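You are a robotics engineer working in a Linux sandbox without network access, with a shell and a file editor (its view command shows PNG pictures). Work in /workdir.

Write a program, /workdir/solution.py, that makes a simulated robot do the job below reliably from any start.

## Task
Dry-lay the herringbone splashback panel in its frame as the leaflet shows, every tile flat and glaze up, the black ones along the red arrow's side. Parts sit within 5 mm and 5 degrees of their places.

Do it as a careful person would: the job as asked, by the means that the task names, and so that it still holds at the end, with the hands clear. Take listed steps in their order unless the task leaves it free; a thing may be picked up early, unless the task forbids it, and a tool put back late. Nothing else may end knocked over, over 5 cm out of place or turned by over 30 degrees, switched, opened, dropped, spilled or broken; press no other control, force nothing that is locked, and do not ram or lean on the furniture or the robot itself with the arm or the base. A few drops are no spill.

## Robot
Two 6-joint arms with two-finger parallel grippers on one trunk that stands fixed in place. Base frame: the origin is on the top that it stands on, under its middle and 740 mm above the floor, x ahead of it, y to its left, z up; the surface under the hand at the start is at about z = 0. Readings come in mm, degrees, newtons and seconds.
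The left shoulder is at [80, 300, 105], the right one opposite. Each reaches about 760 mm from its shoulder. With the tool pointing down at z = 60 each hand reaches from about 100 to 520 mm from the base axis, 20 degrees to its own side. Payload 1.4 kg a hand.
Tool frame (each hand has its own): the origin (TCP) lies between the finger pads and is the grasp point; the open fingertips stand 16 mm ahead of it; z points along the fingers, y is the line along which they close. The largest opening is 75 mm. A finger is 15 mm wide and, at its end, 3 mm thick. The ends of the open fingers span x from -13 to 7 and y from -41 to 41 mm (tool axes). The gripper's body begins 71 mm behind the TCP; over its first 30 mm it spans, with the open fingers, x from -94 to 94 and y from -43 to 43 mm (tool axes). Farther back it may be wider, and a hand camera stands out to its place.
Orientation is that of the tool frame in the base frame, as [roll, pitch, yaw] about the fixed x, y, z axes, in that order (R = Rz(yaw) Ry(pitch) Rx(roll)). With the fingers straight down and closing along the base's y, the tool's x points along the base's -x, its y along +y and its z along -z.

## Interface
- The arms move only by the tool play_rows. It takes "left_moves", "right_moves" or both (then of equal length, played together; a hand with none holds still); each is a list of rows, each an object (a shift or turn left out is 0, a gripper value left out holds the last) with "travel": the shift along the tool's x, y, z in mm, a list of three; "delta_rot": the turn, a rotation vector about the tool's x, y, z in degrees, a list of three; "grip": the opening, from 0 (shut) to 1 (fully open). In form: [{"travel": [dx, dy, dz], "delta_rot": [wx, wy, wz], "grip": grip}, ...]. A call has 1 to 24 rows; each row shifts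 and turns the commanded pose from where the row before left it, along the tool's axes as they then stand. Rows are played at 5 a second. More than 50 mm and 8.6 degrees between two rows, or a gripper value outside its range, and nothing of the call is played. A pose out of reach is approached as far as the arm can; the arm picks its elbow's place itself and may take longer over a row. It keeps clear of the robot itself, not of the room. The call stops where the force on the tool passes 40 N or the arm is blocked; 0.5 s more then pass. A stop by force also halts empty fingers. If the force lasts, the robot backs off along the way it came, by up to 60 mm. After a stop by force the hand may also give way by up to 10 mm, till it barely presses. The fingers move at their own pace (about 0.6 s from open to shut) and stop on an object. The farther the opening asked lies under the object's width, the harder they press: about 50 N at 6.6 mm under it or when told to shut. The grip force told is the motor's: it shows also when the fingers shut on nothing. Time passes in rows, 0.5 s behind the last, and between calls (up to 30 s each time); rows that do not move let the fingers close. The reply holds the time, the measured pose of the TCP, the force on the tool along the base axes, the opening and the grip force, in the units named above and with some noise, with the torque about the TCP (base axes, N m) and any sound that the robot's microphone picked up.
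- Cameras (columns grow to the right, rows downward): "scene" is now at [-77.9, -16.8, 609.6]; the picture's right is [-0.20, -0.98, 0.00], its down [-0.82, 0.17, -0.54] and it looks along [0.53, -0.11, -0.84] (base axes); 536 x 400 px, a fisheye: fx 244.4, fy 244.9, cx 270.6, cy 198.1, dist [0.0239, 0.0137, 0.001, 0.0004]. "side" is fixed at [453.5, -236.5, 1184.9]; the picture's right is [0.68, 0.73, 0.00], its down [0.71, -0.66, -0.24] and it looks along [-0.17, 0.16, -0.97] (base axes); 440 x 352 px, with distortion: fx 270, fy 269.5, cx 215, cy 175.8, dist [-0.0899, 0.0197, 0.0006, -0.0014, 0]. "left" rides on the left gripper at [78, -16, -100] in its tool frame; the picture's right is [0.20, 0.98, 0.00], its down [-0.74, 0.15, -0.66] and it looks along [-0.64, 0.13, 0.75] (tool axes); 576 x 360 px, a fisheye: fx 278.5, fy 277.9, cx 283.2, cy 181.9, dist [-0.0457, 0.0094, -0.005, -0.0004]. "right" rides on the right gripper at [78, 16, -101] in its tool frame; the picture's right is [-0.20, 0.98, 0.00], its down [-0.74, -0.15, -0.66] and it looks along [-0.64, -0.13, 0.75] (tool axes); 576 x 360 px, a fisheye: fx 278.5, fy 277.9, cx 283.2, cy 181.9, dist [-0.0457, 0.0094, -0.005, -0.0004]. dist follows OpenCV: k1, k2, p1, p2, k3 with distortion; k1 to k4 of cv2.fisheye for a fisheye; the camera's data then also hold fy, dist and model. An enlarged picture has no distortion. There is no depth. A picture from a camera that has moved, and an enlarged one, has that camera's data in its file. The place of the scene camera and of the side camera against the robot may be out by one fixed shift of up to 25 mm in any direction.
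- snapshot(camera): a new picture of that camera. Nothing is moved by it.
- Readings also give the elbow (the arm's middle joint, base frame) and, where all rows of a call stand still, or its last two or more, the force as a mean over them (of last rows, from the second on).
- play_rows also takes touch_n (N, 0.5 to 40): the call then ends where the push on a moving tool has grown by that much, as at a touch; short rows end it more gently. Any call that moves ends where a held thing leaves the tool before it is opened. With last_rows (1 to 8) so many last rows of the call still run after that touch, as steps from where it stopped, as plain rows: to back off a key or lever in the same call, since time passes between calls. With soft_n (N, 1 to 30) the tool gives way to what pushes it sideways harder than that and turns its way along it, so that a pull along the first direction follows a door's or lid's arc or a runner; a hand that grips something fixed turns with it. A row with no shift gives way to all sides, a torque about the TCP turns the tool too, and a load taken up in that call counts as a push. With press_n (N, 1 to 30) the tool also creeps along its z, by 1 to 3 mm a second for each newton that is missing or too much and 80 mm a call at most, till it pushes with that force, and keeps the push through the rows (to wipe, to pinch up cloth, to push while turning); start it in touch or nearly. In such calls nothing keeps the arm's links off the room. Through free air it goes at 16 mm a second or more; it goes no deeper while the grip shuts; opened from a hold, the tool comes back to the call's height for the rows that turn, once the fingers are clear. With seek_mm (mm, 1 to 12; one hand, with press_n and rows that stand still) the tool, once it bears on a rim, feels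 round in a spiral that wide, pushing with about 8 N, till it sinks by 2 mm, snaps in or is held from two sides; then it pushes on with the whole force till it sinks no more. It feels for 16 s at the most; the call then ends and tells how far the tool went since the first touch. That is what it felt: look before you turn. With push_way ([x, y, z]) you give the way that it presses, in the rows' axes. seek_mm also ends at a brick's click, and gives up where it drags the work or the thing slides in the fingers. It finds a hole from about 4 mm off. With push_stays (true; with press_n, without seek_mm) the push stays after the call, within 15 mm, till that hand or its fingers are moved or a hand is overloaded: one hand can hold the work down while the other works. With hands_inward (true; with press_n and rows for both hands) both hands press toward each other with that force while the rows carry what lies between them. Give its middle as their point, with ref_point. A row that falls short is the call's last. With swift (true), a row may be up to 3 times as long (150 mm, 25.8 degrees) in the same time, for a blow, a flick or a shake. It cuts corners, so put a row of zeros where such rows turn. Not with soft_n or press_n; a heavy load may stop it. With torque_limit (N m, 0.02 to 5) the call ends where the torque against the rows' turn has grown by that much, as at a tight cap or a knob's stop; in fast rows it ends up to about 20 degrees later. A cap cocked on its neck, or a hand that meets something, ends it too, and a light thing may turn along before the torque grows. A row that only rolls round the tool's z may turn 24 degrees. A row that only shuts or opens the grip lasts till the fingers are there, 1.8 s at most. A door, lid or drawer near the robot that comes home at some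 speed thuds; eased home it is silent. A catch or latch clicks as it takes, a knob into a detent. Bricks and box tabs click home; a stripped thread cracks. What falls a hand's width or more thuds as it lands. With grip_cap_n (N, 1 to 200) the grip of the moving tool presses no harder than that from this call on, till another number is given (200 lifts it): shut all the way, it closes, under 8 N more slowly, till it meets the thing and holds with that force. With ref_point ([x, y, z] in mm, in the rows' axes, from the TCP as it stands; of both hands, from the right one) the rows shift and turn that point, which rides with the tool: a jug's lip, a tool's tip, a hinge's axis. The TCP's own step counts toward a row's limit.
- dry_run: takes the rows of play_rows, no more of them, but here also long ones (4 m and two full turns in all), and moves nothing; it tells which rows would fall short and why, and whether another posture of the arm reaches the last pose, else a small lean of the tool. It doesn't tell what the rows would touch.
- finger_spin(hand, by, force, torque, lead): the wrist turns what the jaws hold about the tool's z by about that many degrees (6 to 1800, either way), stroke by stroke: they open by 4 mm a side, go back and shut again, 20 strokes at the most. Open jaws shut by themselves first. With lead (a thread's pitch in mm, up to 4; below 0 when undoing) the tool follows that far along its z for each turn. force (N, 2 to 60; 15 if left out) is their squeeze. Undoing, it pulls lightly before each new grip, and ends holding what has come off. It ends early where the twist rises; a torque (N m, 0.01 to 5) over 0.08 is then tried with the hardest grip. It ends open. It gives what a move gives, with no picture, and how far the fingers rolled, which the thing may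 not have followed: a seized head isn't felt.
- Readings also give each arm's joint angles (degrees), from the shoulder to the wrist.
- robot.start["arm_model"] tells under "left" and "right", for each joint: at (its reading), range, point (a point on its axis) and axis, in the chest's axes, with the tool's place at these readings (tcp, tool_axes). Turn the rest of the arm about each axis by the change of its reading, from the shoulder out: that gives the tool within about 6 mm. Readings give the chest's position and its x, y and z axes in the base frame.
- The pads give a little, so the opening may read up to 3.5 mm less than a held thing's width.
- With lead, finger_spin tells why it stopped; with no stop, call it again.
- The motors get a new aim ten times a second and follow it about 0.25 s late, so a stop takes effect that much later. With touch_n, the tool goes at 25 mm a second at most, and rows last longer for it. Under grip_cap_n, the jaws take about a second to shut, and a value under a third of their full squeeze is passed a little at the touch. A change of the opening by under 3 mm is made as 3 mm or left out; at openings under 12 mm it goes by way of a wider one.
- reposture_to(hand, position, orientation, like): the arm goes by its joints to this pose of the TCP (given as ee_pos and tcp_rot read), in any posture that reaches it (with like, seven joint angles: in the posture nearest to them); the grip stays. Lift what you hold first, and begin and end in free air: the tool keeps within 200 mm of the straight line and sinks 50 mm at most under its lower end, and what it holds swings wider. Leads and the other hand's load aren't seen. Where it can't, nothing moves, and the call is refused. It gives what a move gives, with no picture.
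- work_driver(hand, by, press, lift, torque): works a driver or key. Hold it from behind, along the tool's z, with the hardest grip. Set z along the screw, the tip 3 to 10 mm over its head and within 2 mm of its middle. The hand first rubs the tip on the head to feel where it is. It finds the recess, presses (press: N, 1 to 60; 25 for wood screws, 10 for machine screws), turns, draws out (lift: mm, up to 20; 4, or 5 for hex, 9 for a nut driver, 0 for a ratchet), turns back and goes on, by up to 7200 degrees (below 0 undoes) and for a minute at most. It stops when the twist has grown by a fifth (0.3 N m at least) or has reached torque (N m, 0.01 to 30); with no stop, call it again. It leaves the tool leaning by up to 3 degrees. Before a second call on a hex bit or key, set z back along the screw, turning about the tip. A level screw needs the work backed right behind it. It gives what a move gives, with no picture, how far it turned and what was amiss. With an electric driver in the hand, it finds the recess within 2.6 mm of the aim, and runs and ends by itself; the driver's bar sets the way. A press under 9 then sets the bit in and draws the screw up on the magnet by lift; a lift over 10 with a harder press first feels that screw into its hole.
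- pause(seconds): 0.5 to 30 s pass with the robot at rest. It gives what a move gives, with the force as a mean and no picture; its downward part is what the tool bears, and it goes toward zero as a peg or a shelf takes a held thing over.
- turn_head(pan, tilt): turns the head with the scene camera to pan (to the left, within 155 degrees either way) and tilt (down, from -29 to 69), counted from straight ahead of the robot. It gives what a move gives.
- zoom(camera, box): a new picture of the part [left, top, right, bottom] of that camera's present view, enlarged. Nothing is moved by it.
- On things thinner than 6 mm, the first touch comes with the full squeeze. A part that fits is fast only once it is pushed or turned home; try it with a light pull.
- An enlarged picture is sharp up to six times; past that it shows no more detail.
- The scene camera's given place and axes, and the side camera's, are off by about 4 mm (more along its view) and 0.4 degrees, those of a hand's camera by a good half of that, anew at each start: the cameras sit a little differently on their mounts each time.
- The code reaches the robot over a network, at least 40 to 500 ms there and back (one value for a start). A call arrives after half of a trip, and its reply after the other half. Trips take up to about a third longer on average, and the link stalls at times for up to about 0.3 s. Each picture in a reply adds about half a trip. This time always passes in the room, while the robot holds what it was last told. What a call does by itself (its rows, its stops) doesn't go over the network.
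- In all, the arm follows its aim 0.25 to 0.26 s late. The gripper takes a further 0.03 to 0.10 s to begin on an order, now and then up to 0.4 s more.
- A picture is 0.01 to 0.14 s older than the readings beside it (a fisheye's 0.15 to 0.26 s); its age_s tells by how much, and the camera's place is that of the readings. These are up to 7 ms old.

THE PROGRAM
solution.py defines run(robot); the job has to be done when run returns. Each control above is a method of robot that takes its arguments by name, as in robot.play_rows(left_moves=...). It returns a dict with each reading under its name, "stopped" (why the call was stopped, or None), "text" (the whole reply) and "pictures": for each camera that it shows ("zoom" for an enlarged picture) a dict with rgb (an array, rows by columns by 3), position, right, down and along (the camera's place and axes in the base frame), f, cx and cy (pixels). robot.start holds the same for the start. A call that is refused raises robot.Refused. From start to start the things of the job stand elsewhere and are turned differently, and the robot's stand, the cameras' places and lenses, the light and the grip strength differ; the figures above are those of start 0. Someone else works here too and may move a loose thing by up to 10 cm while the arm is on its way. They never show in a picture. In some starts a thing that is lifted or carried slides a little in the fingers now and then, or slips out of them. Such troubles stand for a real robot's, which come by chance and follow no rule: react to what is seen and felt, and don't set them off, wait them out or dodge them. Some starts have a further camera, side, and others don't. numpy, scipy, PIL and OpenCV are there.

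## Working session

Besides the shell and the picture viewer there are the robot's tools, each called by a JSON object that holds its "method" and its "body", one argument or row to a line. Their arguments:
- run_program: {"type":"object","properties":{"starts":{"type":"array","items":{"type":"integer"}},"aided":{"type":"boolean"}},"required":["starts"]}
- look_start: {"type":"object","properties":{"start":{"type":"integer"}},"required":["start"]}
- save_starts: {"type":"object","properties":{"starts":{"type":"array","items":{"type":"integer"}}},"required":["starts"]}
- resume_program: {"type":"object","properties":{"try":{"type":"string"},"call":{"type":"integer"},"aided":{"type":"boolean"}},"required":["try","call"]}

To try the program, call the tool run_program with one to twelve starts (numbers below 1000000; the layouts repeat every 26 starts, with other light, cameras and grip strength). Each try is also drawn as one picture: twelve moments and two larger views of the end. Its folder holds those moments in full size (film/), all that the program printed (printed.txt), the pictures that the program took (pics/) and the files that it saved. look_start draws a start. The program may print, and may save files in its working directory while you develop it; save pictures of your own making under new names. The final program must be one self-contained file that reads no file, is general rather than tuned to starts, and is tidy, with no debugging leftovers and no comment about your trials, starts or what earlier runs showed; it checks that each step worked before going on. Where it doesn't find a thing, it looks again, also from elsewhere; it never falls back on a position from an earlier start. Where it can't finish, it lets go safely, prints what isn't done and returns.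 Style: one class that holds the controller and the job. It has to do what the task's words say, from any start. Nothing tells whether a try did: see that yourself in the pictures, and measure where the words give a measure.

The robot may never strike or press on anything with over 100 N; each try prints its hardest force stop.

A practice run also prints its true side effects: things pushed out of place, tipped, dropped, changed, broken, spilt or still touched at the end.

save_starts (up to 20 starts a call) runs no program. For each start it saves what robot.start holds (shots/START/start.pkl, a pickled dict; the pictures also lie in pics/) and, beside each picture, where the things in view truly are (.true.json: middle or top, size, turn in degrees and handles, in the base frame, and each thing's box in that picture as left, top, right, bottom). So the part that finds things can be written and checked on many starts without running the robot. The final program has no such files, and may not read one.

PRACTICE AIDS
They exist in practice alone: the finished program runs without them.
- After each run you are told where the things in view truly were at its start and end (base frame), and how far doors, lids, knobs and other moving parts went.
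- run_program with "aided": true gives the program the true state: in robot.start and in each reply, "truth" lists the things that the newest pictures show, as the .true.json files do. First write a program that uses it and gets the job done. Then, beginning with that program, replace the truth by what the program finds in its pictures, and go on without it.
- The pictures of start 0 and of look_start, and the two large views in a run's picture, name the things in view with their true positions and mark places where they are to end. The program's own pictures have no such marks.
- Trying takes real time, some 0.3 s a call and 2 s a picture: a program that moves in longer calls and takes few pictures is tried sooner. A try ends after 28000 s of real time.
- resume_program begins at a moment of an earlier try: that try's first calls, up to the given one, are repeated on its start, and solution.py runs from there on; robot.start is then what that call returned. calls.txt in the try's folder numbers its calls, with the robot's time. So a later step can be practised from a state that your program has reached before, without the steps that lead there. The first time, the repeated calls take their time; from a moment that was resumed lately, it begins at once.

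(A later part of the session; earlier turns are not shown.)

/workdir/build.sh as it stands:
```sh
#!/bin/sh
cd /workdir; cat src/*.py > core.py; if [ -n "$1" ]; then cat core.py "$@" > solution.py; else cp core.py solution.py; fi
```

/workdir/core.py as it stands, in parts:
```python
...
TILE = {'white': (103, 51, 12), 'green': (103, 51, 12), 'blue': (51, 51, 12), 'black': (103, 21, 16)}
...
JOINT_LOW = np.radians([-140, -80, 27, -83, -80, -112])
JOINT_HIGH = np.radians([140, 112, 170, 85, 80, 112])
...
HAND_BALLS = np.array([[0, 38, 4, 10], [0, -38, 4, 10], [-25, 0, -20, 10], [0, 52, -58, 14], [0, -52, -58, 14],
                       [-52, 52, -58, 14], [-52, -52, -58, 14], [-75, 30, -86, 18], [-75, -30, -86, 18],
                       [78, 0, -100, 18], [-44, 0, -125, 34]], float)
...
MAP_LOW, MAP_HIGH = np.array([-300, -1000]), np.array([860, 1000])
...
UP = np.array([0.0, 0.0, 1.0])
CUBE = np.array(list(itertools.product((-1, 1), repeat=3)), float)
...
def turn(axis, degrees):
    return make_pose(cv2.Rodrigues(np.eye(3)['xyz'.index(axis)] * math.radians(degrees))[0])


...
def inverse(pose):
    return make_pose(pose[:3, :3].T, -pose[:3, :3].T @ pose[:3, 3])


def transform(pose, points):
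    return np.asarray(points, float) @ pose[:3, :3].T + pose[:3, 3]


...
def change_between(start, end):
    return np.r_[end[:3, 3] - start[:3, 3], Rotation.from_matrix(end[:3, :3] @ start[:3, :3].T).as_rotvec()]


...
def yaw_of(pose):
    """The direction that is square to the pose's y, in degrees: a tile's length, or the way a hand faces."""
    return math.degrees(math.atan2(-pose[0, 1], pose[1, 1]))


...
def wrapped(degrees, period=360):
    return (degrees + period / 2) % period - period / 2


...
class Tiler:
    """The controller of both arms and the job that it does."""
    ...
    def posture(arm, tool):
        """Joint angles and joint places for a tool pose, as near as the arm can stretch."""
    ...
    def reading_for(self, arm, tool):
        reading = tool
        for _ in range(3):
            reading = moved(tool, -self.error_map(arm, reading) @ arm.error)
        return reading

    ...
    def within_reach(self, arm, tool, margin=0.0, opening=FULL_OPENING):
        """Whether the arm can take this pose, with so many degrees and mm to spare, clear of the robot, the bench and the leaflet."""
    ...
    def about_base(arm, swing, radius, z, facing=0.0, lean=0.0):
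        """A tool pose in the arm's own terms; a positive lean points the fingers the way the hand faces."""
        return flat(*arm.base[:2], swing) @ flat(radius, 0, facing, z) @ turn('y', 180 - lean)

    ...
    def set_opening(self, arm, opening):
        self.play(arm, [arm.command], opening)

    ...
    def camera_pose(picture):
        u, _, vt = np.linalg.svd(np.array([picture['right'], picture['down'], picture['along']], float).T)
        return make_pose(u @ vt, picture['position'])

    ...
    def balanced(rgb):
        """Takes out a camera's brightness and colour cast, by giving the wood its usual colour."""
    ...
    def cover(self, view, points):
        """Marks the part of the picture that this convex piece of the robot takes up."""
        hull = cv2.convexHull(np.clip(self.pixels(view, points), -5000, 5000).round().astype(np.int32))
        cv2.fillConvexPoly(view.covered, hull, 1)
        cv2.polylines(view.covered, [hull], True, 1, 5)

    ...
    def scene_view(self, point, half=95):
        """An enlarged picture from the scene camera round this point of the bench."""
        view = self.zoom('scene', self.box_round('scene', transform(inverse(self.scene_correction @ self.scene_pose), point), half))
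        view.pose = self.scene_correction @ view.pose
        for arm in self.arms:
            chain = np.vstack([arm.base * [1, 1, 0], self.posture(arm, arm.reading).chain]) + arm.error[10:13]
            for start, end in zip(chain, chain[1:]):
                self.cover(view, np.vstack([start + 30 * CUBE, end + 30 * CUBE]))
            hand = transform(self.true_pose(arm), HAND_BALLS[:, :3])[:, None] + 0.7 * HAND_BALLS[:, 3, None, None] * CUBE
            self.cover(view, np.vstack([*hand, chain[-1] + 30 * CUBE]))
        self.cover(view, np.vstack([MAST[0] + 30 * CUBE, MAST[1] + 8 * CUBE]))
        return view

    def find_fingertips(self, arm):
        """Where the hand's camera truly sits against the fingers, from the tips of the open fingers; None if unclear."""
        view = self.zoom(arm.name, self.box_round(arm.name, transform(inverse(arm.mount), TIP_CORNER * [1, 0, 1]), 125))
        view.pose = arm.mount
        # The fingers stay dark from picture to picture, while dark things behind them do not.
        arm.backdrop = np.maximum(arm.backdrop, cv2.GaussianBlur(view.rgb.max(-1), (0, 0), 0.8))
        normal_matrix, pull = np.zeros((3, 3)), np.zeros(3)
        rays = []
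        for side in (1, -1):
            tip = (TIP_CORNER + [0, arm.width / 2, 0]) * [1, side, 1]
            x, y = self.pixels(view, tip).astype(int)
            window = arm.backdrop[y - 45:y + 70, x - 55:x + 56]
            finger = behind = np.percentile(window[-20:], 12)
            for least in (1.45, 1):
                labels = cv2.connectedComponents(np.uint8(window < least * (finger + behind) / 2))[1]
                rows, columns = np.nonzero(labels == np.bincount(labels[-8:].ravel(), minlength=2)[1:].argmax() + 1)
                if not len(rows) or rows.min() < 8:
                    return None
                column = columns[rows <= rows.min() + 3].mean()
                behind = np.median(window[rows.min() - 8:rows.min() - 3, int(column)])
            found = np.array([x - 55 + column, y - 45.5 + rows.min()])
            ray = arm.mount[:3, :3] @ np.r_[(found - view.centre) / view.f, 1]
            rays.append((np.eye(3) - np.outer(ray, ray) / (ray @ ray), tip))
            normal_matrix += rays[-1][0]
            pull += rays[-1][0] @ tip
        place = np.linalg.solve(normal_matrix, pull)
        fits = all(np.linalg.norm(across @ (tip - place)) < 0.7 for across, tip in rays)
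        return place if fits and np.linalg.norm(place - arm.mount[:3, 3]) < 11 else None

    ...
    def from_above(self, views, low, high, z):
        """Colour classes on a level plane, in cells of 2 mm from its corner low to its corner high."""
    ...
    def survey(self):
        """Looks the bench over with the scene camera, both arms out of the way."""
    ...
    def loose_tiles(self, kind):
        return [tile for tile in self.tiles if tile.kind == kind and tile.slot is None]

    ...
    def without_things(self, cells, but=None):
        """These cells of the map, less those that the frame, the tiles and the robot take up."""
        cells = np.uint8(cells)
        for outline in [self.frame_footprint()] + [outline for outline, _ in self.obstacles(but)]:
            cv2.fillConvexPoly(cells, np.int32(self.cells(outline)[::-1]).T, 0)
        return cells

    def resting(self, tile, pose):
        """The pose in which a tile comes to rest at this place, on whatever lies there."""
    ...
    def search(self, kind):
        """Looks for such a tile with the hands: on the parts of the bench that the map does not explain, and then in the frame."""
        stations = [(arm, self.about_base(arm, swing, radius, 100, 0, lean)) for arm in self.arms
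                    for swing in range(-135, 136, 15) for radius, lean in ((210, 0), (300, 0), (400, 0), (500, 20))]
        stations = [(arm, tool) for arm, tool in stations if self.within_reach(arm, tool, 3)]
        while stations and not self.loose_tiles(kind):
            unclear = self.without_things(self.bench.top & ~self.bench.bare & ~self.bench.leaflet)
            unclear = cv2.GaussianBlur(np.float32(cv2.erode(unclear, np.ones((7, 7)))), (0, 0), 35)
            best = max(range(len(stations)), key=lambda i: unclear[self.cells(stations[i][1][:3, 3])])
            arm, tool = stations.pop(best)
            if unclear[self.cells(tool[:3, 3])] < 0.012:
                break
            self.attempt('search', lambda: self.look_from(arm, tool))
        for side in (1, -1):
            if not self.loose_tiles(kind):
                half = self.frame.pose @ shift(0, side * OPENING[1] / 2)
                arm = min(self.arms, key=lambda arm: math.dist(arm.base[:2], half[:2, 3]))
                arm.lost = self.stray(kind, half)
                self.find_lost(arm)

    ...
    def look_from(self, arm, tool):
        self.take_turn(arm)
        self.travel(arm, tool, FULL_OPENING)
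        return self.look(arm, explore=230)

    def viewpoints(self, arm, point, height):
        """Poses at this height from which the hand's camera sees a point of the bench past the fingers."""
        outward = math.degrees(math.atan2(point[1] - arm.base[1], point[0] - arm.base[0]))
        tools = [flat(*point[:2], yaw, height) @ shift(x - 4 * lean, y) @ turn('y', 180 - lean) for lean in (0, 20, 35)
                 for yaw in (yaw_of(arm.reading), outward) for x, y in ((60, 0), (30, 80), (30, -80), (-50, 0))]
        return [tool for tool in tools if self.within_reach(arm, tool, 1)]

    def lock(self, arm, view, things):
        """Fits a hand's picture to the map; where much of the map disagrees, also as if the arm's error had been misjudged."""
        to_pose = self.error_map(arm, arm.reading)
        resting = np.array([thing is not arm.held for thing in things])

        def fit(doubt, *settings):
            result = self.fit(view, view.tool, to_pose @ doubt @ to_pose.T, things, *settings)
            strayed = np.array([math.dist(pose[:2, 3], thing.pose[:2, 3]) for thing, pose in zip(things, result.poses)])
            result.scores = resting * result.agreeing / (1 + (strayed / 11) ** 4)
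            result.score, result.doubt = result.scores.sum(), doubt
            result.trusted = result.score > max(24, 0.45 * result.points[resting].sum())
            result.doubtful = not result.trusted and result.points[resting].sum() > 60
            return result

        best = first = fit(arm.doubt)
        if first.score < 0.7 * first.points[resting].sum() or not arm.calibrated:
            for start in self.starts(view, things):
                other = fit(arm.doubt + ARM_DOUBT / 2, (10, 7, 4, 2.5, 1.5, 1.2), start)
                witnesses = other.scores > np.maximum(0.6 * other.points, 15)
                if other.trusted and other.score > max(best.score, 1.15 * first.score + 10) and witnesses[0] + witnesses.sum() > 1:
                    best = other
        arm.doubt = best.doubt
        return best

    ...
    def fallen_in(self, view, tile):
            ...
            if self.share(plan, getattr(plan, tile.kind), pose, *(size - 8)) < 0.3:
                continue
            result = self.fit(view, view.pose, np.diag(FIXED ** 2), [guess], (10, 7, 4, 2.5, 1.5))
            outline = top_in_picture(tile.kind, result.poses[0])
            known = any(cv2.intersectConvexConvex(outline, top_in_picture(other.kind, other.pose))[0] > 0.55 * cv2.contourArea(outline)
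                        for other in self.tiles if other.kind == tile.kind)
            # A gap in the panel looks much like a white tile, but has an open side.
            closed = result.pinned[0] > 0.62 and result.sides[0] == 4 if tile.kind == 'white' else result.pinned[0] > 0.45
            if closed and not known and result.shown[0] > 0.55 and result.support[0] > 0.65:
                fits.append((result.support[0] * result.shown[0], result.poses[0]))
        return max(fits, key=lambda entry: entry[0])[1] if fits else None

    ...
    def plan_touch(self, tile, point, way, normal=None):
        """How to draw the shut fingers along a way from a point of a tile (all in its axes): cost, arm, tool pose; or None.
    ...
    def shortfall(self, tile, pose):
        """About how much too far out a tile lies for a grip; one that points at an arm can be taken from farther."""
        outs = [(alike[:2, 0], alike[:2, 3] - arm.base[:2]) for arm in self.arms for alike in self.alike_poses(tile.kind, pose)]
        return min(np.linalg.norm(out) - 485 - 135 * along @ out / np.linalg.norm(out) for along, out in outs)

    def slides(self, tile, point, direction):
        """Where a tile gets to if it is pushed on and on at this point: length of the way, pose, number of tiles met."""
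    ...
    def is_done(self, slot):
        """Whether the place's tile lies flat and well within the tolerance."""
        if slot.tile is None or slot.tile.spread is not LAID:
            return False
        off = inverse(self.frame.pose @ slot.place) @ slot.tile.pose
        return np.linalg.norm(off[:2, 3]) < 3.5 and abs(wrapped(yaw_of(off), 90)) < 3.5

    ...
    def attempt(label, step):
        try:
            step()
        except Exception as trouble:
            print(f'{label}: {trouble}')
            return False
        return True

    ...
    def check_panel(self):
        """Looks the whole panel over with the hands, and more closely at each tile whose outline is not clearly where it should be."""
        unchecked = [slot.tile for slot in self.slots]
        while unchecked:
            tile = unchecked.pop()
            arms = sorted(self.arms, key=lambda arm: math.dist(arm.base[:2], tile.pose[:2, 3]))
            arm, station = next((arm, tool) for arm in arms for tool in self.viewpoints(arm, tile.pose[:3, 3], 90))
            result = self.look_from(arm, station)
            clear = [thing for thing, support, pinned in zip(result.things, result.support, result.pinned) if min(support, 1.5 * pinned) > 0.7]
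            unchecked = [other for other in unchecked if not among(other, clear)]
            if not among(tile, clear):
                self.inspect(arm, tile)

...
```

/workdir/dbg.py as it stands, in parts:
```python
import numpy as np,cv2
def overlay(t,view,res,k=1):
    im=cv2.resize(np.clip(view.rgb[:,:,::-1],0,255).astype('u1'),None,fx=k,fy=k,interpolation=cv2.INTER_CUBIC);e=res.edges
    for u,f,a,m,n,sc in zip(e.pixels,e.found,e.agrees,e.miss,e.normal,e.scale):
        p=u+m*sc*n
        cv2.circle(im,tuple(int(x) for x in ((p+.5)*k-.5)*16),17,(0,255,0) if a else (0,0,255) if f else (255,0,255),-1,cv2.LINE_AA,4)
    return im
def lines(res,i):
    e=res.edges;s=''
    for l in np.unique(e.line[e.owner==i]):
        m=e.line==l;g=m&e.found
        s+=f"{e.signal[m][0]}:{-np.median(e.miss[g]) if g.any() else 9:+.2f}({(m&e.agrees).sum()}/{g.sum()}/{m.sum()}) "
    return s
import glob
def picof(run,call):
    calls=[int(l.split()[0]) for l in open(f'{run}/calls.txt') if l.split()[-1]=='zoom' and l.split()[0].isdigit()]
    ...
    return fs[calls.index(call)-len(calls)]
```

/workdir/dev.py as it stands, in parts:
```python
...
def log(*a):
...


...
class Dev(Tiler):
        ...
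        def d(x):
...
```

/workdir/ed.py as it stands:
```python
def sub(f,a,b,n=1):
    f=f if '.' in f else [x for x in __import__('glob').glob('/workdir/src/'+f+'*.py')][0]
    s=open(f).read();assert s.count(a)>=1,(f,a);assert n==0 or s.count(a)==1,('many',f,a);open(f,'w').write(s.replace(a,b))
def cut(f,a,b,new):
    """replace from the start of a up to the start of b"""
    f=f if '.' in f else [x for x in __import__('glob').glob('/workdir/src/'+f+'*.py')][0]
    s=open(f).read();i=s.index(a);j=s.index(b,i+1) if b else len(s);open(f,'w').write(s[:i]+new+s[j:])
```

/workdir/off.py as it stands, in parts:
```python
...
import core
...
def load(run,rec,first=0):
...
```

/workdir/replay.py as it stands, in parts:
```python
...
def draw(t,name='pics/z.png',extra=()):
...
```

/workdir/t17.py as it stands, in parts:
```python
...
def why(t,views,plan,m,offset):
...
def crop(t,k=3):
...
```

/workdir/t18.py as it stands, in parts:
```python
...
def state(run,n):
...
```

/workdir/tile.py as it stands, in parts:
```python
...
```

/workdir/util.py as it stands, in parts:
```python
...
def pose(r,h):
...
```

```bash
cd /workdir && sed -n 372,437p runs/028_start12/log.txt | grep -v "^  *sup\|fallen\|-> None" | cut -c1-150 | head -24; cat > t25.py <<'E'
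from t18 import *
from replay import draw
run,n=sys.argv[1],int(sys.argv[2]);t=state(run,n)
draw(t);im=cv2.imread('pics/z.png');cv2.imwrite('pics/map.png',im)
E
python t25.py 028_start12 600; ls runs/028_start12/pics | sed -n '/^5[2-4][0-9]_/p' | tr '\n' ' '
```

```text
=== 520 t=595 white tile (column 6, row 2)
survey 520
-> frame (318.3,-256.1,-0.0|-0.0) 16 blu(366.0,121.2,0.0|19.3) gre(591.7,0.4,-0.0|7.0) blu(505.1,-683.2,-0.0|65.1)
search 527 white
  look 529 r tr=1 d[0.9 -0.1 0.4|0.5 -0.6 -0.1] sd[2.2 2.1 1.5] n=27/27
  look 531 r tr=1 d[0.0 -1.8 0.3|-0.2 -0.3 0.1] sd[2.2 1.4 1.5] n=25/25
  look 533 r tr=1 d[-0.1 -0.8 0.9|0.6 -0.3 -0.1] sd[0.9 0.8 1.4] n=119/120
  look 536 l tr=0 d[0.0 0.0 0.0|0.0 0.0 0.0] sd[3.5 3.8 2.6] n=0/0
  look 539 r tr=0 d[0.0 0.0 0.0|0.0 0.0 0.0] sd[2.3 2.2 1.6] n=0/0
  look 541 r tr=0 d[0.0 0.0 0.0|0.0 0.0 0.0] sd[2.3 2.3 1.6] n=0/0
  look 543 r tr=0 d[0.0 0.0 0.0|0.0 0.0 0.0] sd[2.2 2.2 1.5] n=0/0
  look 545 r tr=0 d[0.0 0.0 0.0|0.0 0.0 0.0] sd[2.2 2.2 1.5] n=0/0
TROUBLE 545 search no free way for the right arm
TROUBLE 546 search no free way for the left arm
  find_lost 546 right
    look 548 r tr=1 d[-0.1 -3.5 0.7|0.1 -0.2 0.1] sd[0.3 0.3 0.2] n=759/880
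    look 550 r tr=1 d[0.1 -1.5 1.2|-0.1 -0.2 -0.0] sd[0.3 0.2 0.3] n=805/904
    look 552 r tr=1 d[-0.0 -0.0 -1.3|-0.1 0.1 0.2] sd[0.3 0.4 0.3] n=703/798
    look 554 r tr=1 d[0.0 -2.3 -0.2|-0.1 -0.1 -0.1] sd[0.3 0.2 0.3] n=658/834
    look 556 r tr=1 d[0.8 0.9 1.2|-0.1 -0.4 0.0] sd[0.5 0.4 0.3] n=544/650
    -> (385.8,-151.4,9.9|89.9 t0.7)
    inspect 556 right white(385.8,-151.4,9.9|89.9 t0.7)
      look 557 r tr=1 d[0.1 -0.0 0.0|0.0 0.0 0.0] sd[0.4 0.3 0.3] n=467/563 foc=0.00 (385.8,-151.4,9.9|89.9 t0.7) moved[0.0 0.0 0.0|0.0 0.0 0.0] est-t
      look 559 r tr=1 d[0.1 0.4 1.8|0.1 0.0 0.2] sd[0.4 0.4 0.4] n=261/283 foc=0.00 (385.8,-151.4,9.9|89.9 t0.7) moved[0.0 0.0 0.0|0.0 0.0 0.0] est-tr
524_zoom.json 524_zoom.png 534_zoom.json 534_zoom.png 540_zoom.json 540_zoom.png 543_zoom.json 543_zoom.png 548_zoom.json 548_zoom.png 
```

View /workdir/pics/map.png

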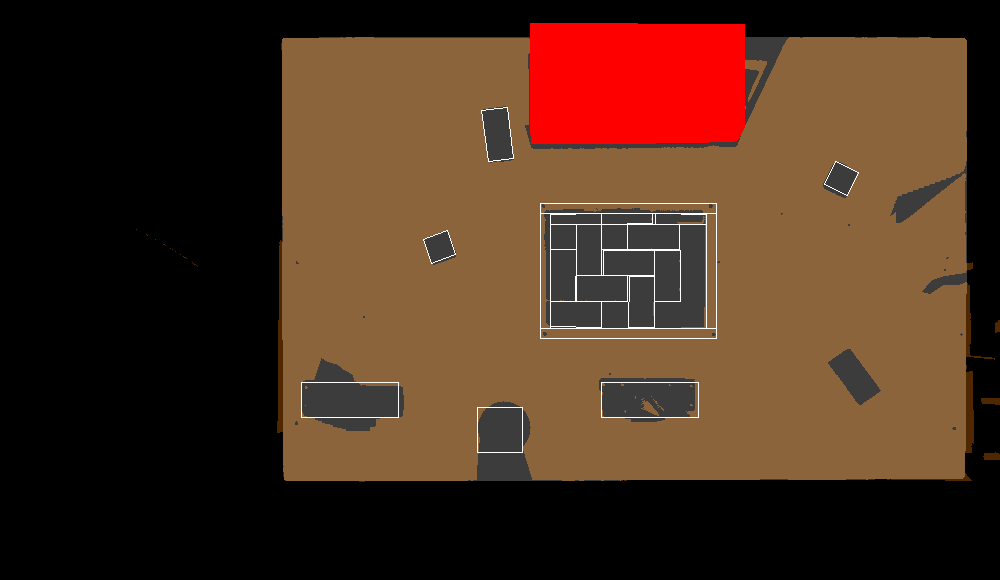

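```bash
cd /workdir && cat t19.py; for n in 539 541 543; do python t19.py 028_start12 $n | cut -c1-250; done; cp pics/z.png pics/z2.png
```

```text
from t18 import *
run,n=sys.argv[1],int(sys.argv[2])
F=off.fits(run);_,v,cov,things,camera,poses,tr=off.load(run,F[n][0]);t=state(run,n)
for x in things: x.spread=next((s for s in (LOOSE,LAID,HELD,ASKEW,PERCHED,FIXED) if s.shape==x.spread.shape and np.allclose(s,x.spread)),x.spread)
print(np.sqrt(np.diag(cov)))
def show(r): print(r.change[:3],np.degrees(r.change[3:]),r.agreeing,r.support.round(2)*100,[round(np.linalg.norm(p[:2,3]-x.pose[:2,3]),1) for p,x in zip(r.poses,things)])
show(t.fit(v,v.tool,cov,things))
for o in t.offsets(v,things,cov): print(o);show(t.fit(v,v.tool,cov,things,(10,7,4,2.5,1.5,1.2),o))Traceback (most recent call last):
  File "/workdir/t19.py", line 3, in <module>
    F=off.fits(run);_,v,cov,things,camera,poses,tr=off.load(run,F[n][0]);t=state(run,n)
                                                                ~^^^
KeyError: 539
Traceback (most recent call last):
  File "/workdir/t19.py", line 3, in <module>
    F=off.fits(run);_,v,cov,things,camera,poses,tr=off.load(run,F[n][0]);t=state(run,n)
                                                                ~^^^
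KeyError: 541
Traceback (most recent call last):
  File "/workdir/t19.py", line 3, in <module>
    F=off.fits(run);_,v,cov,things,camera,poses,tr=off.load(run,F[n][0]);t=state(run,n)
                                                                ~^^^
KeyError: 543
```

```bash
cd /workdir && cat > t26.py <<'E'
"""why a true tile at x y yaw kind is not found in the looks given (run n...)"""
from t18 import *
from dbg import picof
run=sys.argv[1];m=dict(name=sys.argv[2],centre=[float(sys.argv[3]),float(sys.argv[4]),6],yaw=float(sys.argv[5]));ims=[]
for n in map(int,sys.argv[6:]):
    t=state(run,n);d=pic(picof('runs/'+run,n));v=Record(rgb=t.balanced(d['rgb'].astype('f4')),f=d['f'],centre=np.array([d['cx'],d['cy']]),pose=t.camera_pose(d),covered=np.zeros(d['rgb'].shape[:2],'u1'))
    low=2*np.floor(np.array(m['centre'][:2])/2)-100;plan=t.from_above([v],low,low+200,12);t.last=None
    print(n,why(t,[v],plan,m,np.zeros(2)))
    if t.last: ims.append(crop(t,1.5))
cv2.imwrite('pics/z.png',np.vstack(ims))
E
python t26.py 028_start12 white 106 -706 35 539 541 543 | cut -c1-330
```

```text
539 None
541 None
543 white[106.0, -706.0] seen1.00 thing0.90 score0.81 col=True{'whi': 0.83, 'gre': 0.0, 'blu': 0.0, 'bla': 0.06} sup0.74 sides3 top:+0.00(11/11/11) white:-0.06(1/2/11) top:+0.29(16/16/24) white:+0.30(24/24/24) 
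```

View /workdir/pics/z.png

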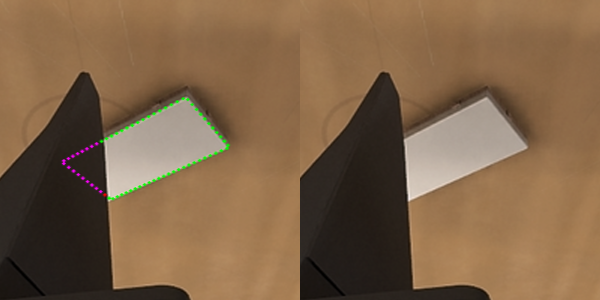

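```bash
cd /workdir && grep -n "^survey" runs/028_start12/log.txt | head -4; grep -n "scene" runs/028_start12/calls.txt | awk -F'[: ]+' '{print $2}' | tr '\n' ' ' | cut -c1-250; echo; python t26.py 028_start12 white 108 -708 35 522 525 569 572 617 620| cut -c1-330
```

```text
2:survey 2
106:survey 156
316:survey 430
373:survey 520

522 white[108.0, -708.0] seen1.00 thing0.93 score0.75 col=True{'whi': 0.88, 'gre': 0.0, 'blu': 0.0, 'bla': 0.02} sup0.84 sides4 top:-1.29(4/8/11) white:-0.17(11/11/11) top:+0.50(24/24/24) white:+0.47(20/21/24) 
525 None
569 white[108.0, -708.0] seen1.00 thing0.96 no match
572 None
617 white[108.0, -708.0] seen1.00 thing1.00 score0.75 col=True{'whi': 0.89, 'gre': 0.0, 'blu': 0.0, 'bla': 0.06} sup0.91 sides4 top:-0.02(9/11/11) white:-0.04(11/11/11) top:+0.42(24/24/24) white:+0.42(20/23/24) 
620 None
```

```bash
cd /workdir && cat > t27.py <<'E'
from t18 import *
from dbg import picof
run=sys.argv[1];n=int(sys.argv[2]);swing=float(sys.argv[3]);t=state(run,n)
calls=[l for l in open(f'runs/{run}/calls.txt') if l.split()[0].strip(':.').isdigit()]
zs=[int(l.split()[0].strip(':.')) for l in calls if 'zoom' in l and int(l.split()[0].strip(':.'))>n][:6];print(zs)
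it=iter(zs);t.robot.zoom=lambda **k:{'pictures':{'zoom':pic(picof('runs/'+run,next(it)))}}
def park(arm,s=0): arm.reading=arm.command=t.reading_for(arm,t.about_base(arm,math.copysign(swing,arm.base[1]),200,110))
t.park=park;t.park_swings=iter([0]);mt=t.map_tiles
def keep(views,plan): t.v,t.p=views,plan;mt(views,plan)
t.map_tiles=keep;t.survey();print([(x.kind,x.pose[:2,3]) for x in t.tiles if x.slot is None])
t.last=None;print(why(t,t.v,t.p,dict(name=sys.argv[4],centre=[float(sys.argv[5]),float(sys.argv[6]),6],yaw=float(sys.argv[7])),np.zeros(2)))
ims=[]
for v in t.v:
    im=np.clip(v.rgb[:,:,::-1],0,255).astype('u1');im[cv2.morphologyEx(v.covered,cv2.MORPH_GRADIENT,np.ones((3,3)))>0]=(0,0,255);ims.append(im)
cv2.imwrite('pics/z.png',np.hstack([ims[0],ims[3]]))
E
sed -n 520,528p runs/028_start12/calls.txt | cut -c1-80; python t27.py 028_start12 520 68 white 108 -708 35 | cut -c1-300;python t27.py 028_start12 614 35 white 108 -708 35 | cut -c1-300; python t27.py 028_start12 566 105 white 108 -708 35 | cut -c1-300
```

```text
520 595.2 s zoom
521 598.3 s play_rows
522 598.4 s zoom
523 598.5 s zoom
524 598.6 s zoom
525 598.8 s zoom
526 598.9 s zoom
527 599.0 s zoom
528 606.4 s play_rows
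[522, 523, 524, 525, 526, 527]
[('blue', array([366.  , 121.18])), ('green', array([591.67,   0.36])), ('blue', array([ 505.12, -683.22]))]
None
[617, 618, 619, 620, 621, 622]
[('blue', array([366.  , 121.18])), ('green', array([591.32,   4.49])), ('blue', array([ 500.88, -682.51]))]
white[108.0, -708.0] seen0.88 thing0.95 score0.83 col=True{'whi': 0.89, 'gre': 0.0, 'blu': 0.0, 'bla': 0.04} sup1.00 sides3 white:-0.00(11/11/11) top:+0.32(23/23/23) white:+0.30(19/19/19) 
[569, 570, 571, 572, 573, 574]
[('blue', array([366.  , 121.18])), ('green', array([591.27,   4.07])), ('blue', array([ 502.68, -682.86]))]
None
```

View /workdir/pics/z.png

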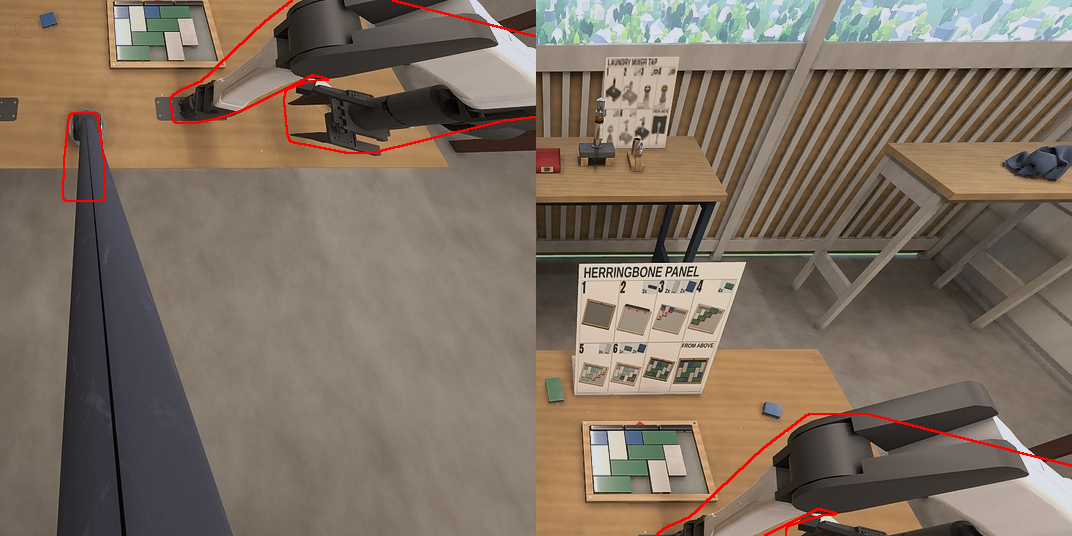

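```bash
cd /workdir && python tile.py 4 0.45 runs/028_start12/L0533.jpg runs/028_start12/L0539.jpg runs/028_start12/L0541.jpg runs/028_start12/L0543.jpg runs/028_start12/L0545.jpg; python - <<'E'
from t18 import *
t=state('028_start12',600);arm=t.arms[1]
print([(s,r) for s in range(-135,-44,15) for r,l in ((210,0),(300,0),(400,0),(500,20)) if t.within_reach(arm,t.about_base(arm,s,r,100,0,l),3)])
for r,l in ((210,0),(300,0),(400,0),(500,20)): print(np.degrees(t.posture(arm,t.about_base(arm,-75,r,100,0,l)).angles))
print(np.degrees(arm.error[:10]))
E
```

```text
[(-135, 210), (-120, 210), (-120, 300), (-105, 210), (-105, 300), (-105, 500), (-90, 210), (-90, 300), (-90, 500), (-75, 210), (-75, 300), (-75, 500), (-60, 210), (-60, 300), (-60, 500), (-45, 210), (-45, 300), (-45, 500)]
[-75.    -3.62 113.79  69.83  -0.     0.  ]
[-75.    15.93  92.05  72.02  -0.     0.  ]
[-75.    41.38  53.9   84.72  -0.     0.  ]
[-75.    47.04  43.91  69.05  -0.    -0.  ]
[-0.2  -0.94  0.52  0.39 -0.6  -0.48  0.91  0.28  0.61  0.48]
```

View /workdir/pics/z.png

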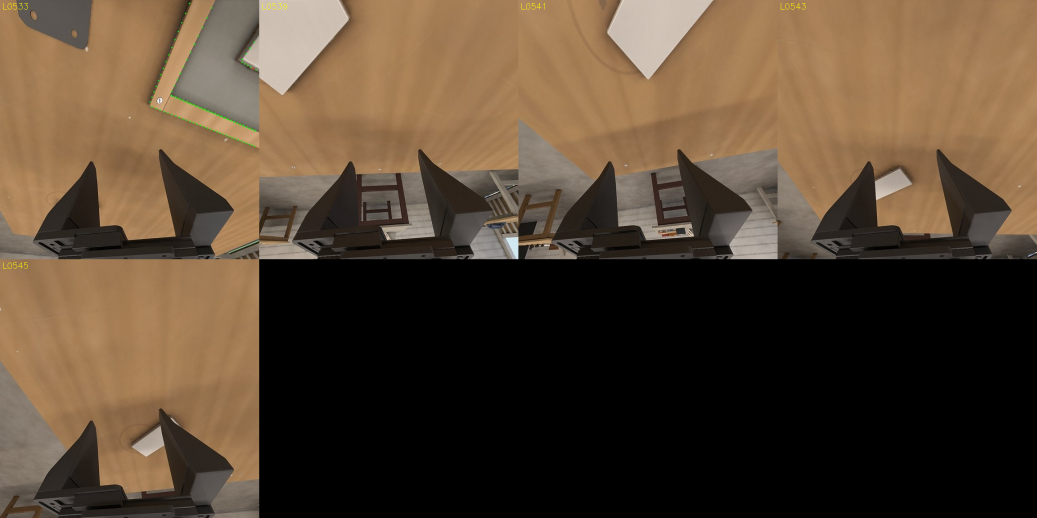

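```bash
cd /workdir && python - <<'E'
from ed import *
cut('d',"        stations = [(arm, self.about_base(arm, swing, radius, 100, 0, lean))","        for side in (1, -1):\n            if not self.loose",'''        visits = np.zeros(self.bench.top.shape, int)
        cells = MAP_LOW + 2 * np.indices(visits.shape).transpose(1, 2, 0)
        while not self.loose_tiles(kind):
            unclear = self.without_things(self.bench.top & ~self.bench.bare & ~self.bench.leaflet)
            unclear = cv2.GaussianBlur(np.float32(cv2.erode(unclear, np.ones((7, 7)))), (0, 0), 12)
            cell = np.unravel_index(np.argmax((unclear > 0.06) * (3 + unclear / 2 - visits)), visits.shape)
            if unclear[cell] <= 0.06 or visits[cell] >= 3:
                break
            stations = self.stations(cells[cell], 100)[visits[cell]:]
            visits += np.linalg.norm(cells - cells[cell], axis=-1) < 70
            if stations:
                self.attempt('search', lambda: self.look_from(*stations[0]))
''')
sub('d',"""    def lock(self""","""    def stations(self, point, height):
        \"\"\"The viewpoints of both arms, as (arm, pose), those of the nearer arm first.\"\"\"
        arms = sorted(self.arms, key=lambda arm: math.dist(arm.base[:2], point[:2]))
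        return [(arm, tool) for arm in arms for tool in self.viewpoints(arm, point, height)]

    def lock(self""")
sub('f',"""            arms = sorted(self.arms, key=lambda arm: math.dist(arm.base[:2], tile.pose[:2, 3]))
            arm, station = next((arm, tool) for arm in arms for tool in self.viewpoints(arm, tile.pose[:3, 3], 90))
""","""            arm, station = self.stations(tile.pose[:3, 3], 90)[0]
""")
sub('c',"self.cover(view, np.vstack([start + 30 * CUBE, end + 30 * CUBE]))","self.cover(view, np.vstack([start + 36 * CUBE, end + 36 * CUBE]))")
sub('d',"""            if closed and not known and""","""            borne = abs(result.poses[0][2, 3] - self.resting(tile, result.poses[0])[2, 3]) < 6
            if closed and borne and not known and""")
sub('f',"""        off = inverse(self.frame.pose @ slot.place) @ slot.tile.pose
        return np.linalg.norm(off[:2, 3]) < 3.5 and abs(wrapped(yaw_of(off), 90)) < 3.5""","""        pose = inverse(self.frame.pose) @ slot.tile.pose
        return math.dist(pose[:2, 3], (slot.place + slot.aim)[:2, 3] / 2) < 3.5 and abs(wrapped(yaw_of(pose), 90)) < 3.5""")
E
cat > x4.py <<'E'
Dev.finish=lambda t:job(t)
def job(t):
    import random
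    seed=int(t.robot.start['pictures']['scene']['rgb'].sum());random.seed(seed)
    for arm in t.arms: t.park(arm)
    out=[]
    for opening in (0,33,63):
      for arm in t.arms: t.set_opening(arm,opening)
      k=0
      while k<450:
        arm=t.arms[k%2];mode=k//2%4
        z=random.choice((20,22,24,33,45,66));lean=random.choice((0,0,0,10,-10,-20,20,30,-30,38))
        if mode<2: tool=t.about_base(arm,random.uniform(-125,125),random.uniform(90,210),z,random.uniform(-112,112),lean)
        else:
            c=t.arms[1-arm.index].base[:2] if mode==2 else np.zeros(2);a=random.uniform(0,6.3);p=c+random.uniform(70,200)*np.array([math.cos(a),math.sin(a)])-arm.base[:2]
            tool=t.about_base(arm,math.degrees(math.atan2(p[1],p[0])),np.linalg.norm(p),z,random.uniform(-112,112),lean)
        a=t.posture(arm,tool).angles
        if (a<JOINT_LOW).any() or (a>JOINT_HIGH).any() or not (t.within_reach(arm,tool,-22,opening) and (a>JOINT_LOW).all()) : continue
        if t.within_reach(arm,tool,0,opening) and random.random()<0.4: continue
        k+=1
        row=change_between(np.eye(4),inverse(arm.command)@tool)
        try: r=t.robot.dry_run(**{arm.name+'_moves':[{'travel':row[:3].tolist(),'delta_rot':np.degrees(row[3:]).tolist()}]})
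        except Exception as e: r={'text':'EXC '+str(e)}
        out.append((arm.index,tool,r['text'],opening))
    pickle.dump(out,open('dry.pkl','wb'))
E
./build.sh dev.py x4.py; python t25.py 028_start24 106; cat > t28.py <<'E'
from t18 import *
from dev import P
E
python - <<'E'
from t18 import *
import core
t=state('028_start24',106);t.setbacks=[];x=[x for x in t.tiles if x.kind=='black' and x.slot is None][0]
print(x.pose[:2,3],t.shortfall(x,x.pose),[(y.kind,y.pose[:2,3].round(),round(yaw_of(y.pose))) for y in t.tiles if math.dist(y.pose[:2,3],x.pose[:2,3])<250])
length,width,height=TILE['black']
for angle,part,slant in itertools.product((0,90,180,270),(0,.55,-.55),(0,20,-20)):
    point=turn('z',angle)[:3,:3]@[-1,part,1]*[length/2,width/2,2.5];normal=-turn('z',angle)[:3,0];d=turn('z',angle+slant)[:3,0]
    if angle in(90,180): 
        tc=t.plan_touch(x,point,50*d,normal)
        print(angle,part,slant,tc and round(tc[0]),[(l,m,round(t.shortfall(x,g))) for l,g,m in t.slides(x,point,d)])
E
```

```text
[656.28 617.45] 158.22205233780093 [('green', array([522., 514.]), 149), ('green', array([605., 405.]), 125), ('black', array([656., 617.]), 104)]
90 0 0 None [(20, 0, 138), (40, 0, 117), (60, 0, 97), (80, 0, 77), (100, 0, 56)]
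90 0 20 None [(20, 0, 134), (40, 0, 110), (60, 0, 86), (80, 0, 61), (100, 1, 36)]
90 0 -20 None [(20, 0, 144), (40, 0, 130), (60, 0, 117), (80, 0, 104), (100, 0, 92)]
90 0.55 0 None [(20, 0, 119), (40, 0, 82), (60, 0, 48), (80, 0, 18), (100, 0, -7)]
90 0.55 20 None [(20, 0, 119), (40, 0, 83), (60, 0, 51), (80, 0, 22), (100, 0, -4)]
90 0.55 -20 None [(20, 0, 124), (40, 0, 90), (60, 0, 58), (80, 0, 31), (100, 0, 7)]
90 -0.55 0 None [(20, 0, 169), (40, 0, 143), (60, 0, 104), (80, 0, 68), (100, 0, 35)]
90 -0.55 20 None [(20, 0, 165), (40, 0, 145), (60, 0, 105), (80, 0, 66), (100, 0, 30)]
90 -0.55 -20 None [(20, 0, 172), (40, 0, 151), (60, 0, 118), (80, 0, 89), (100, 0, 62)]
180 0 0 50 [(20, 0, 158), (40, 0, 157), (60, 0, 158), (80, 0, 159), (100, 0, 161)]
180 0 20 50 [(20, 0, 150), (40, 0, 139), (60, 0, 127), (80, 0, 112), (100, 0, 96)]
180 0 -20 50 [(20, 0, 166), (40, 0, 177), (60, 0, 157), (80, 0, 133), (100, 0, 110)]
180 0.55 0 51 [(20, 0, 153), (40, 0, 147), (60, 0, 140), (80, 0, 133), (100, 0, 125)]
180 0.55 20 51 [(20, 0, 145), (40, 0, 130), (60, 0, 113), (80, 0, 95), (100, 0, 78)]
180 0.55 -20 51 [(20, 0, 161), (40, 0, 166), (60, 0, 164), (80, 0, 143), (100, 0, 122)]
180 -0.55 0 49 [(20, 0, 162), (40, 0, 168), (60, 0, 176), (80, 0, 181), (100, 0, 170)]
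180 -0.55 20 49 [(20, 0, 154), (40, 0, 149), (60, 0, 142), (80, 0, 133), (100, 0, 123)]
180 -0.55 -20 49 [(20, 0, 170), (40, 0, 176), (60, 0, 151), (80, 0, 125), (100, 0, 100)]
```

{"method": "run_program", "body": {
  "starts": [20,18],
  "aided": true
}}

```text
start 20: the program ran to its end; ended at 207 s after 1360 calls; force stops 0; side effects: none; picture: runs/029_start20/film.png
truly, at the start (base frame, mm): black pencil tile middle [518.0, 135.0, 8.0], turned -98.0 degrees; black pencil tile middle [414.0, -272.0, 8.0], turned 102.0 degrees; black pencil tile middle [433.0, 559.0, 8.0], turned -20.0 degrees; square blue tile middle [463.0, -104.0, 6.0], turned -167.0 degrees; white tile middle [509.0, 9.0, 6.0], turned 101.0 degrees; white tile middle [346.0, -145.0, 6.0], turned 91.0 degrees; square blue tile middle [594.0, -212.0, 6.0], turned -142.0 degrees; green tile middle [575.0, 600.0, 6.0], turned -24.0 degrees; green tile middle [388.0, 446.0, 6.0], turned 11.0 degrees; green tile middle [298.0, 603.0, 6.0], turned -135.0 degrees; green tile middle [225.0, 486.0, 6.0], turned 170.0 degrees; white tile middle [314.0, -287.0, 6.0], turned 1.0 degrees; white tile middle [249.0, -196.0, 6.0], turned -3.0 degrees; white tile middle [134.0, -74.0, 6.0], turned 11.0 degrees; square blue tile middle [541.0, 458.0, 6.0], turned 93.0 degrees; square blue tile middle [380.0, 356.0, 6.0], turned 91.0 degrees
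truly, at the end (base frame, mm): black pencil tile middle [518.0, 135.0, 8.0], turned -98.0 degrees; black pencil tile middle [414.0, -272.0, 8.0], turned 102.0 degrees; black pencil tile middle [433.0, 559.0, 8.0], turned -20.0 degrees; square blue tile middle [463.0, -104.0, 6.0], turned -167.0 degrees; white tile middle [509.0, 9.0, 6.0], turned 101.0 degrees; white tile middle [346.0, -145.0, 6.0], turned 91.0 degrees; square blue tile middle [594.0, -212.0, 6.0], turned -142.0 degrees; green tile middle [575.0, 600.0, 6.0], turned -24.0 degrees; green tile middle [388.0, 446.0, 6.0], turned 11.0 degrees; green tile middle [298.0, 603.0, 6.0], turned -135.0 degrees; green tile middle [225.0, 486.0, 6.0], turned 170.0 degrees; white tile middle [314.0, -287.0, 6.0], turned 1.0 degrees; white tile middle [249.0, -196.0, 6.0], turned -3.0 degrees; white tile middle [134.0, -74.0, 6.0], turned 11.0 degrees; square blue tile middle [541.0, 458.0, 6.0], turned 93.0 degrees; square blue tile middle [380.0, 356.0, 6.0], turned 91.0 degrees
calls 1360 time 143.0 real 246 done 0 {}

start 18: the program ran to its end; ended at 356 s after 1360 calls; force stops 0; side effects: none; picture: runs/029_start18/film.png
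truly, at the start (base frame, mm): black pencil tile middle [519.0, -15.0, 8.0], turned -88.0 degrees; black pencil tile middle [464.0, -520.0, 8.0], turned 9.0 degrees; black pencil tile middle [406.0, 297.0, 8.0], turned -34.0 degrees; square blue tile middle [604.0, -365.0, 6.0], turned -91.0 degrees; white tile middle [417.0, -379.0, 6.0], turned 0.0 degrees; white tile middle [190.0, -275.0, 6.0], turned -45.0 degrees; square blue tile middle [494.0, -168.0, 6.0], turned -110.0 degrees; green tile middle [359.0, 493.0, 6.0], turned -131.0 degrees; green tile middle [341.0, 182.0, 6.0], turned 91.0 degrees; green tile middle [172.0, 437.0, 6.0], turned -94.0 degrees; green tile middle [260.0, 315.0, 6.0], turned 109.0 degrees; white tile middle [307.0, -508.0, 6.0], turned 52.0 degrees; white tile middle [158.0, -421.0, 6.0], turned 21.0 degrees; white tile middle [117.0, -65.0, 6.0], turned 125.0 degrees; square blue tile middle [545.0, 305.0, 6.0], turned -159.0 degrees; square blue tile middle [507.0, 136.0, 6.0], turned -92.0 degrees
truly, at the end (base frame, mm): black pencil tile middle [519.0, -15.0, 8.0], turned -88.0 degrees; black pencil tile middle [464.0, -520.0, 8.0], turned 9.0 degrees; black pencil tile middle [406.0, 297.0, 8.0], turned -34.0 degrees; square blue tile middle [604.0, -365.0, 6.0], turned -91.0 degrees; white tile middle [417.0, -379.0, 6.0], turned 0.0 degrees; white tile middle [190.0, -275.0, 6.0], turned -45.0 degrees; square blue tile middle [494.0, -168.0, 6.0], turned -110.0 degrees; green tile middle [359.0, 493.0, 6.0], turned -131.0 degrees; green tile middle [341.0, 182.0, 6.0], turned 91.0 degrees; green tile middle [172.0, 437.0, 6.0], turned -94.0 degrees; green tile middle [260.0, 315.0, 6.0], turned 109.0 degrees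; white tile middle [307.0, -508.0, 6.0], turned 52.0 degrees; white tile middle [158.0, -421.0, 6.0], turned 21.0 degrees; white tile middle [117.0, -65.0, 6.0], turned 125.0 degrees; square blue tile middle [545.0, 305.0, 6.0], turned -159.0 degrees; square blue tile middle [507.0, 136.0, 6.0], turned -92.0 degrees
calls 1360 time 243.3 real 305 done 0 {}
```

```bash
cd /workdir && ./build.sh && cat > t29.py <<'E'
import pickle,numpy as np,sys
from core import *
from scipy.optimize import least_squares
np.set_printoptions(precision=0,suppress=True,linewidth=200)
t=Tiler(Record(start=pickle.load(open('shots/20/start.pkl','rb'))))
D=[d for r in ('029_start20','029_start18') for d in pickle.load(open(f'runs/{r}/dry.pkl','rb'))]+[(*d[:3],75) for d in pickle.load(open('runs/027_start20/dry.pkl','rb'))]
D=[d for d in D if (transform(d[1],HAND_BALLS[3:,:3])[:,2]-HAND_BALLS[3:,3]).min()>17 and 'joint' not in d[2]]
T=np.array([d[1] for d in D]);Y=np.array(['no clear' in d[2] for d in D]);O=np.array([d[3] for d in D],float);I=np.array([d[0] for d in D]);SIDE=1-2*I
CH=np.array([t.posture(t.arms[i],x).chain for i,x in zip(I,T)]);BA=np.array([t.arms[i].base*[1,1,0] for i in I]);OB=BA*[1,-1,1]
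def seg(P,a,b):
    a=np.broadcast_to(a,(len(P),3))[:,None];b=np.broadcast_to(b,(len(P),3))[:,None]
    u=np.clip(((P-a)*(b-a)).sum(-1)/((b-a)**2).sum(-1),0,1);return np.linalg.norm(P-a-u[...,None]*(b-a),axis=-1)
P0=dict(tip=[0,3,4,10],mid=[-12,10,-25,14],kn=[0,14,-58,14],kn2=[-52,14,-58,14],body=[-75,30,-86,18],cam=[78,-16,-100,22],motor=[-44,-125,50],arm=[38,40,45,40],
        base=[105,62],foot=[72,30,45,0],mast=[0,-100,50],trunk=[0,60,50],upper=[46])
names=[(k,i) for k in P0 for i in range(len(P0[k]))];x0=np.array([P0[k][i] for k,i in names],float)
def un(x):
    p={};[p.setdefault(k,[]).append(v) for (k,i),v in zip(names,x)];return p
def room(p,detail=False):
    L=[];r=[];n=len(T)
    for k in ('tip','mid','kn','kn2','body'):
        x,y,z,q=p[k]
        for s in (1,-1): L.append(np.c_[np.full(n,x),s*(y+O/2*(k!='body')),np.full(n,z)]);r.append(q)
    x,y,z,q=p['cam'];L.append(np.c_[np.full(n,x),y*SIDE,np.full(n,z)]);r.append(q)
    x,z,q=p['motor'];L.append(np.tile([x,0,z],(n,1)));r.append(q)
    H=np.einsum('nij,nkj->nki',T[:,:3,:3],np.stack(L,1))+T[:,None,:3,3];r=np.array(r)
    A=np.concatenate([H,np.stack([CH[:,3],CH[:,2],(CH[:,2]*2+CH[:,1])/3,(CH[:,2]+2*CH[:,1])/3,CH[:,1]],1)],1);ra=np.r_[r,np.array(p['arm'])[[0,1,2,2,3]]]
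    fy,fz,fr,fx=p['foot'];out={}
    for nm,B,Q,q in (('own',BA,H,r),('oth',OB,A,ra)):
        out[nm+'base']=seg(Q,B,B+p['base'][0]*UP)-q-p['base'][1]
        out[nm+'foot']=seg(Q,B+[fx,fy,fz],B+[fx,-fy,fz])-q-fr
    out['upper']=seg(H,CH[:,0],CH[:,1])-r-p['upper'][0]
    out['othupper']=seg(A,OB+105*UP,OB+369*UP)-ra-p['upper'][0]
    out['mast']=seg(A,np.array([p['mast'][0],0,0]),np.array([p['mast'][1],0,480]))-ra-p['mast'][2]
    out['trunk']=seg(A,np.array([p['trunk'][0],0,0]),np.array([p['trunk'][0],0,p['trunk'][1]]))-ra-p['trunk'][2]
    M=np.hstack(list(out.values()))
    if detail: return M.min(1),np.array([k+str(j) for k,v in out.items() for j in range(v.shape[1])])[M.argmin(1)]
    return M
def res(x,s):
    M=room(un(x));m=M.min(1);m=m-s*np.log(np.exp(-(M-m[:,None])/s).sum(1))
    return np.r_[np.sqrt(np.logaddexp(0,np.where(Y,m,-m)/3)+1e-9),(x-x0)/25]
if __name__=='__main__':
    x=x0;print(len(Y),Y.sum(),'old',sum(Y&np.array([t.within_reach(t.arms[d[0]],d[1],0,d[3]) for d in D])),sum(~Y&~np.array([t.within_reach(t.arms[d[0]],d[1],0,d[3]) for d in D])))
    for s in (4,1.5): x=least_squares(res,x,args=(s,),loss='soft_l1',max_nfev=40,diff_step=None).x
    m,w=room(un(x),True);print({k:np.round(v).tolist() for k,v in un(x).items()},(Y&(m>0)).sum(),(~Y&(m<0)).sum(),'>6',(Y&(m>6)).sum(),(~Y&(m<-6)).sum())
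    import collections;print(collections.Counter(w[Y&(m<0)]).most_common(14));print(collections.Counter(w[Y&(m>4)]).most_common(8),collections.Counter(w[~Y&(m<-4)]).most_common(8))
    pickle.dump(x,open('body.pkl','wb'))
E
time python t29.py | sed "s/np.str_//g"
```

```text
3519 1128 old 124 401
{'tip': [-3.0, 0.0, 11.0, 5.0], 'mid': [-36.0, 6.0, -27.0, 10.0], 'kn': [3.0, 15.0, -45.0, 7.0], 'kn2': [-68.0, 3.0, -82.0, 27.0], 'body': [-83.0, 16.0, -77.0, 17.0], 'cam': [86.0, -18.0, -114.0, 8.0], 'motor': [-46.0, -154.0, 63.0], 'arm': [39.0, 43.0, 41.0, 41.0], 'base': [100.0, 66.0], 'foot': [69.0, 35.0, 49.0, -0.0], 'mast': [38.0, -147.0, 27.0], 'trunk': [-5.0, 75.0, 48.0], 'upper': [52.0]} 84 86 >6 21 8
[(('upper10'), 178), (('othfoot3'), 53), (('othfoot2'), 52), (('ownbase10'), 50), (('ownfoot0'), 50), (('ownfoot5'), 49), (('ownfoot4'), 48), (('ownfoot1'), 48), (('othfoot1'), 33), (('ownfoot2'), 32), (('mast14'), 28), (('othfoot0'), 27), (('mast15'), 25), (('ownfoot3'), 25)]
[(('mast11'), 5), (('mast15'), 3), (('ownbase5'), 3), (('othupper11'), 3), (('mast14'), 2), (('trunk8'), 2), (('upper10'), 2), (('trunk5'), 1)] [(('mast11'), 4), (('othbase6'), 2), (('mast14'), 2), (('upper11'), 2), (('ownbase10'), 2), (('ownfoot10'), 2), (('ownfoot0'), 1), (('upper10'), 1)]
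real	3m12.901s
user	3m3.155s
sys	0m16.110s
```

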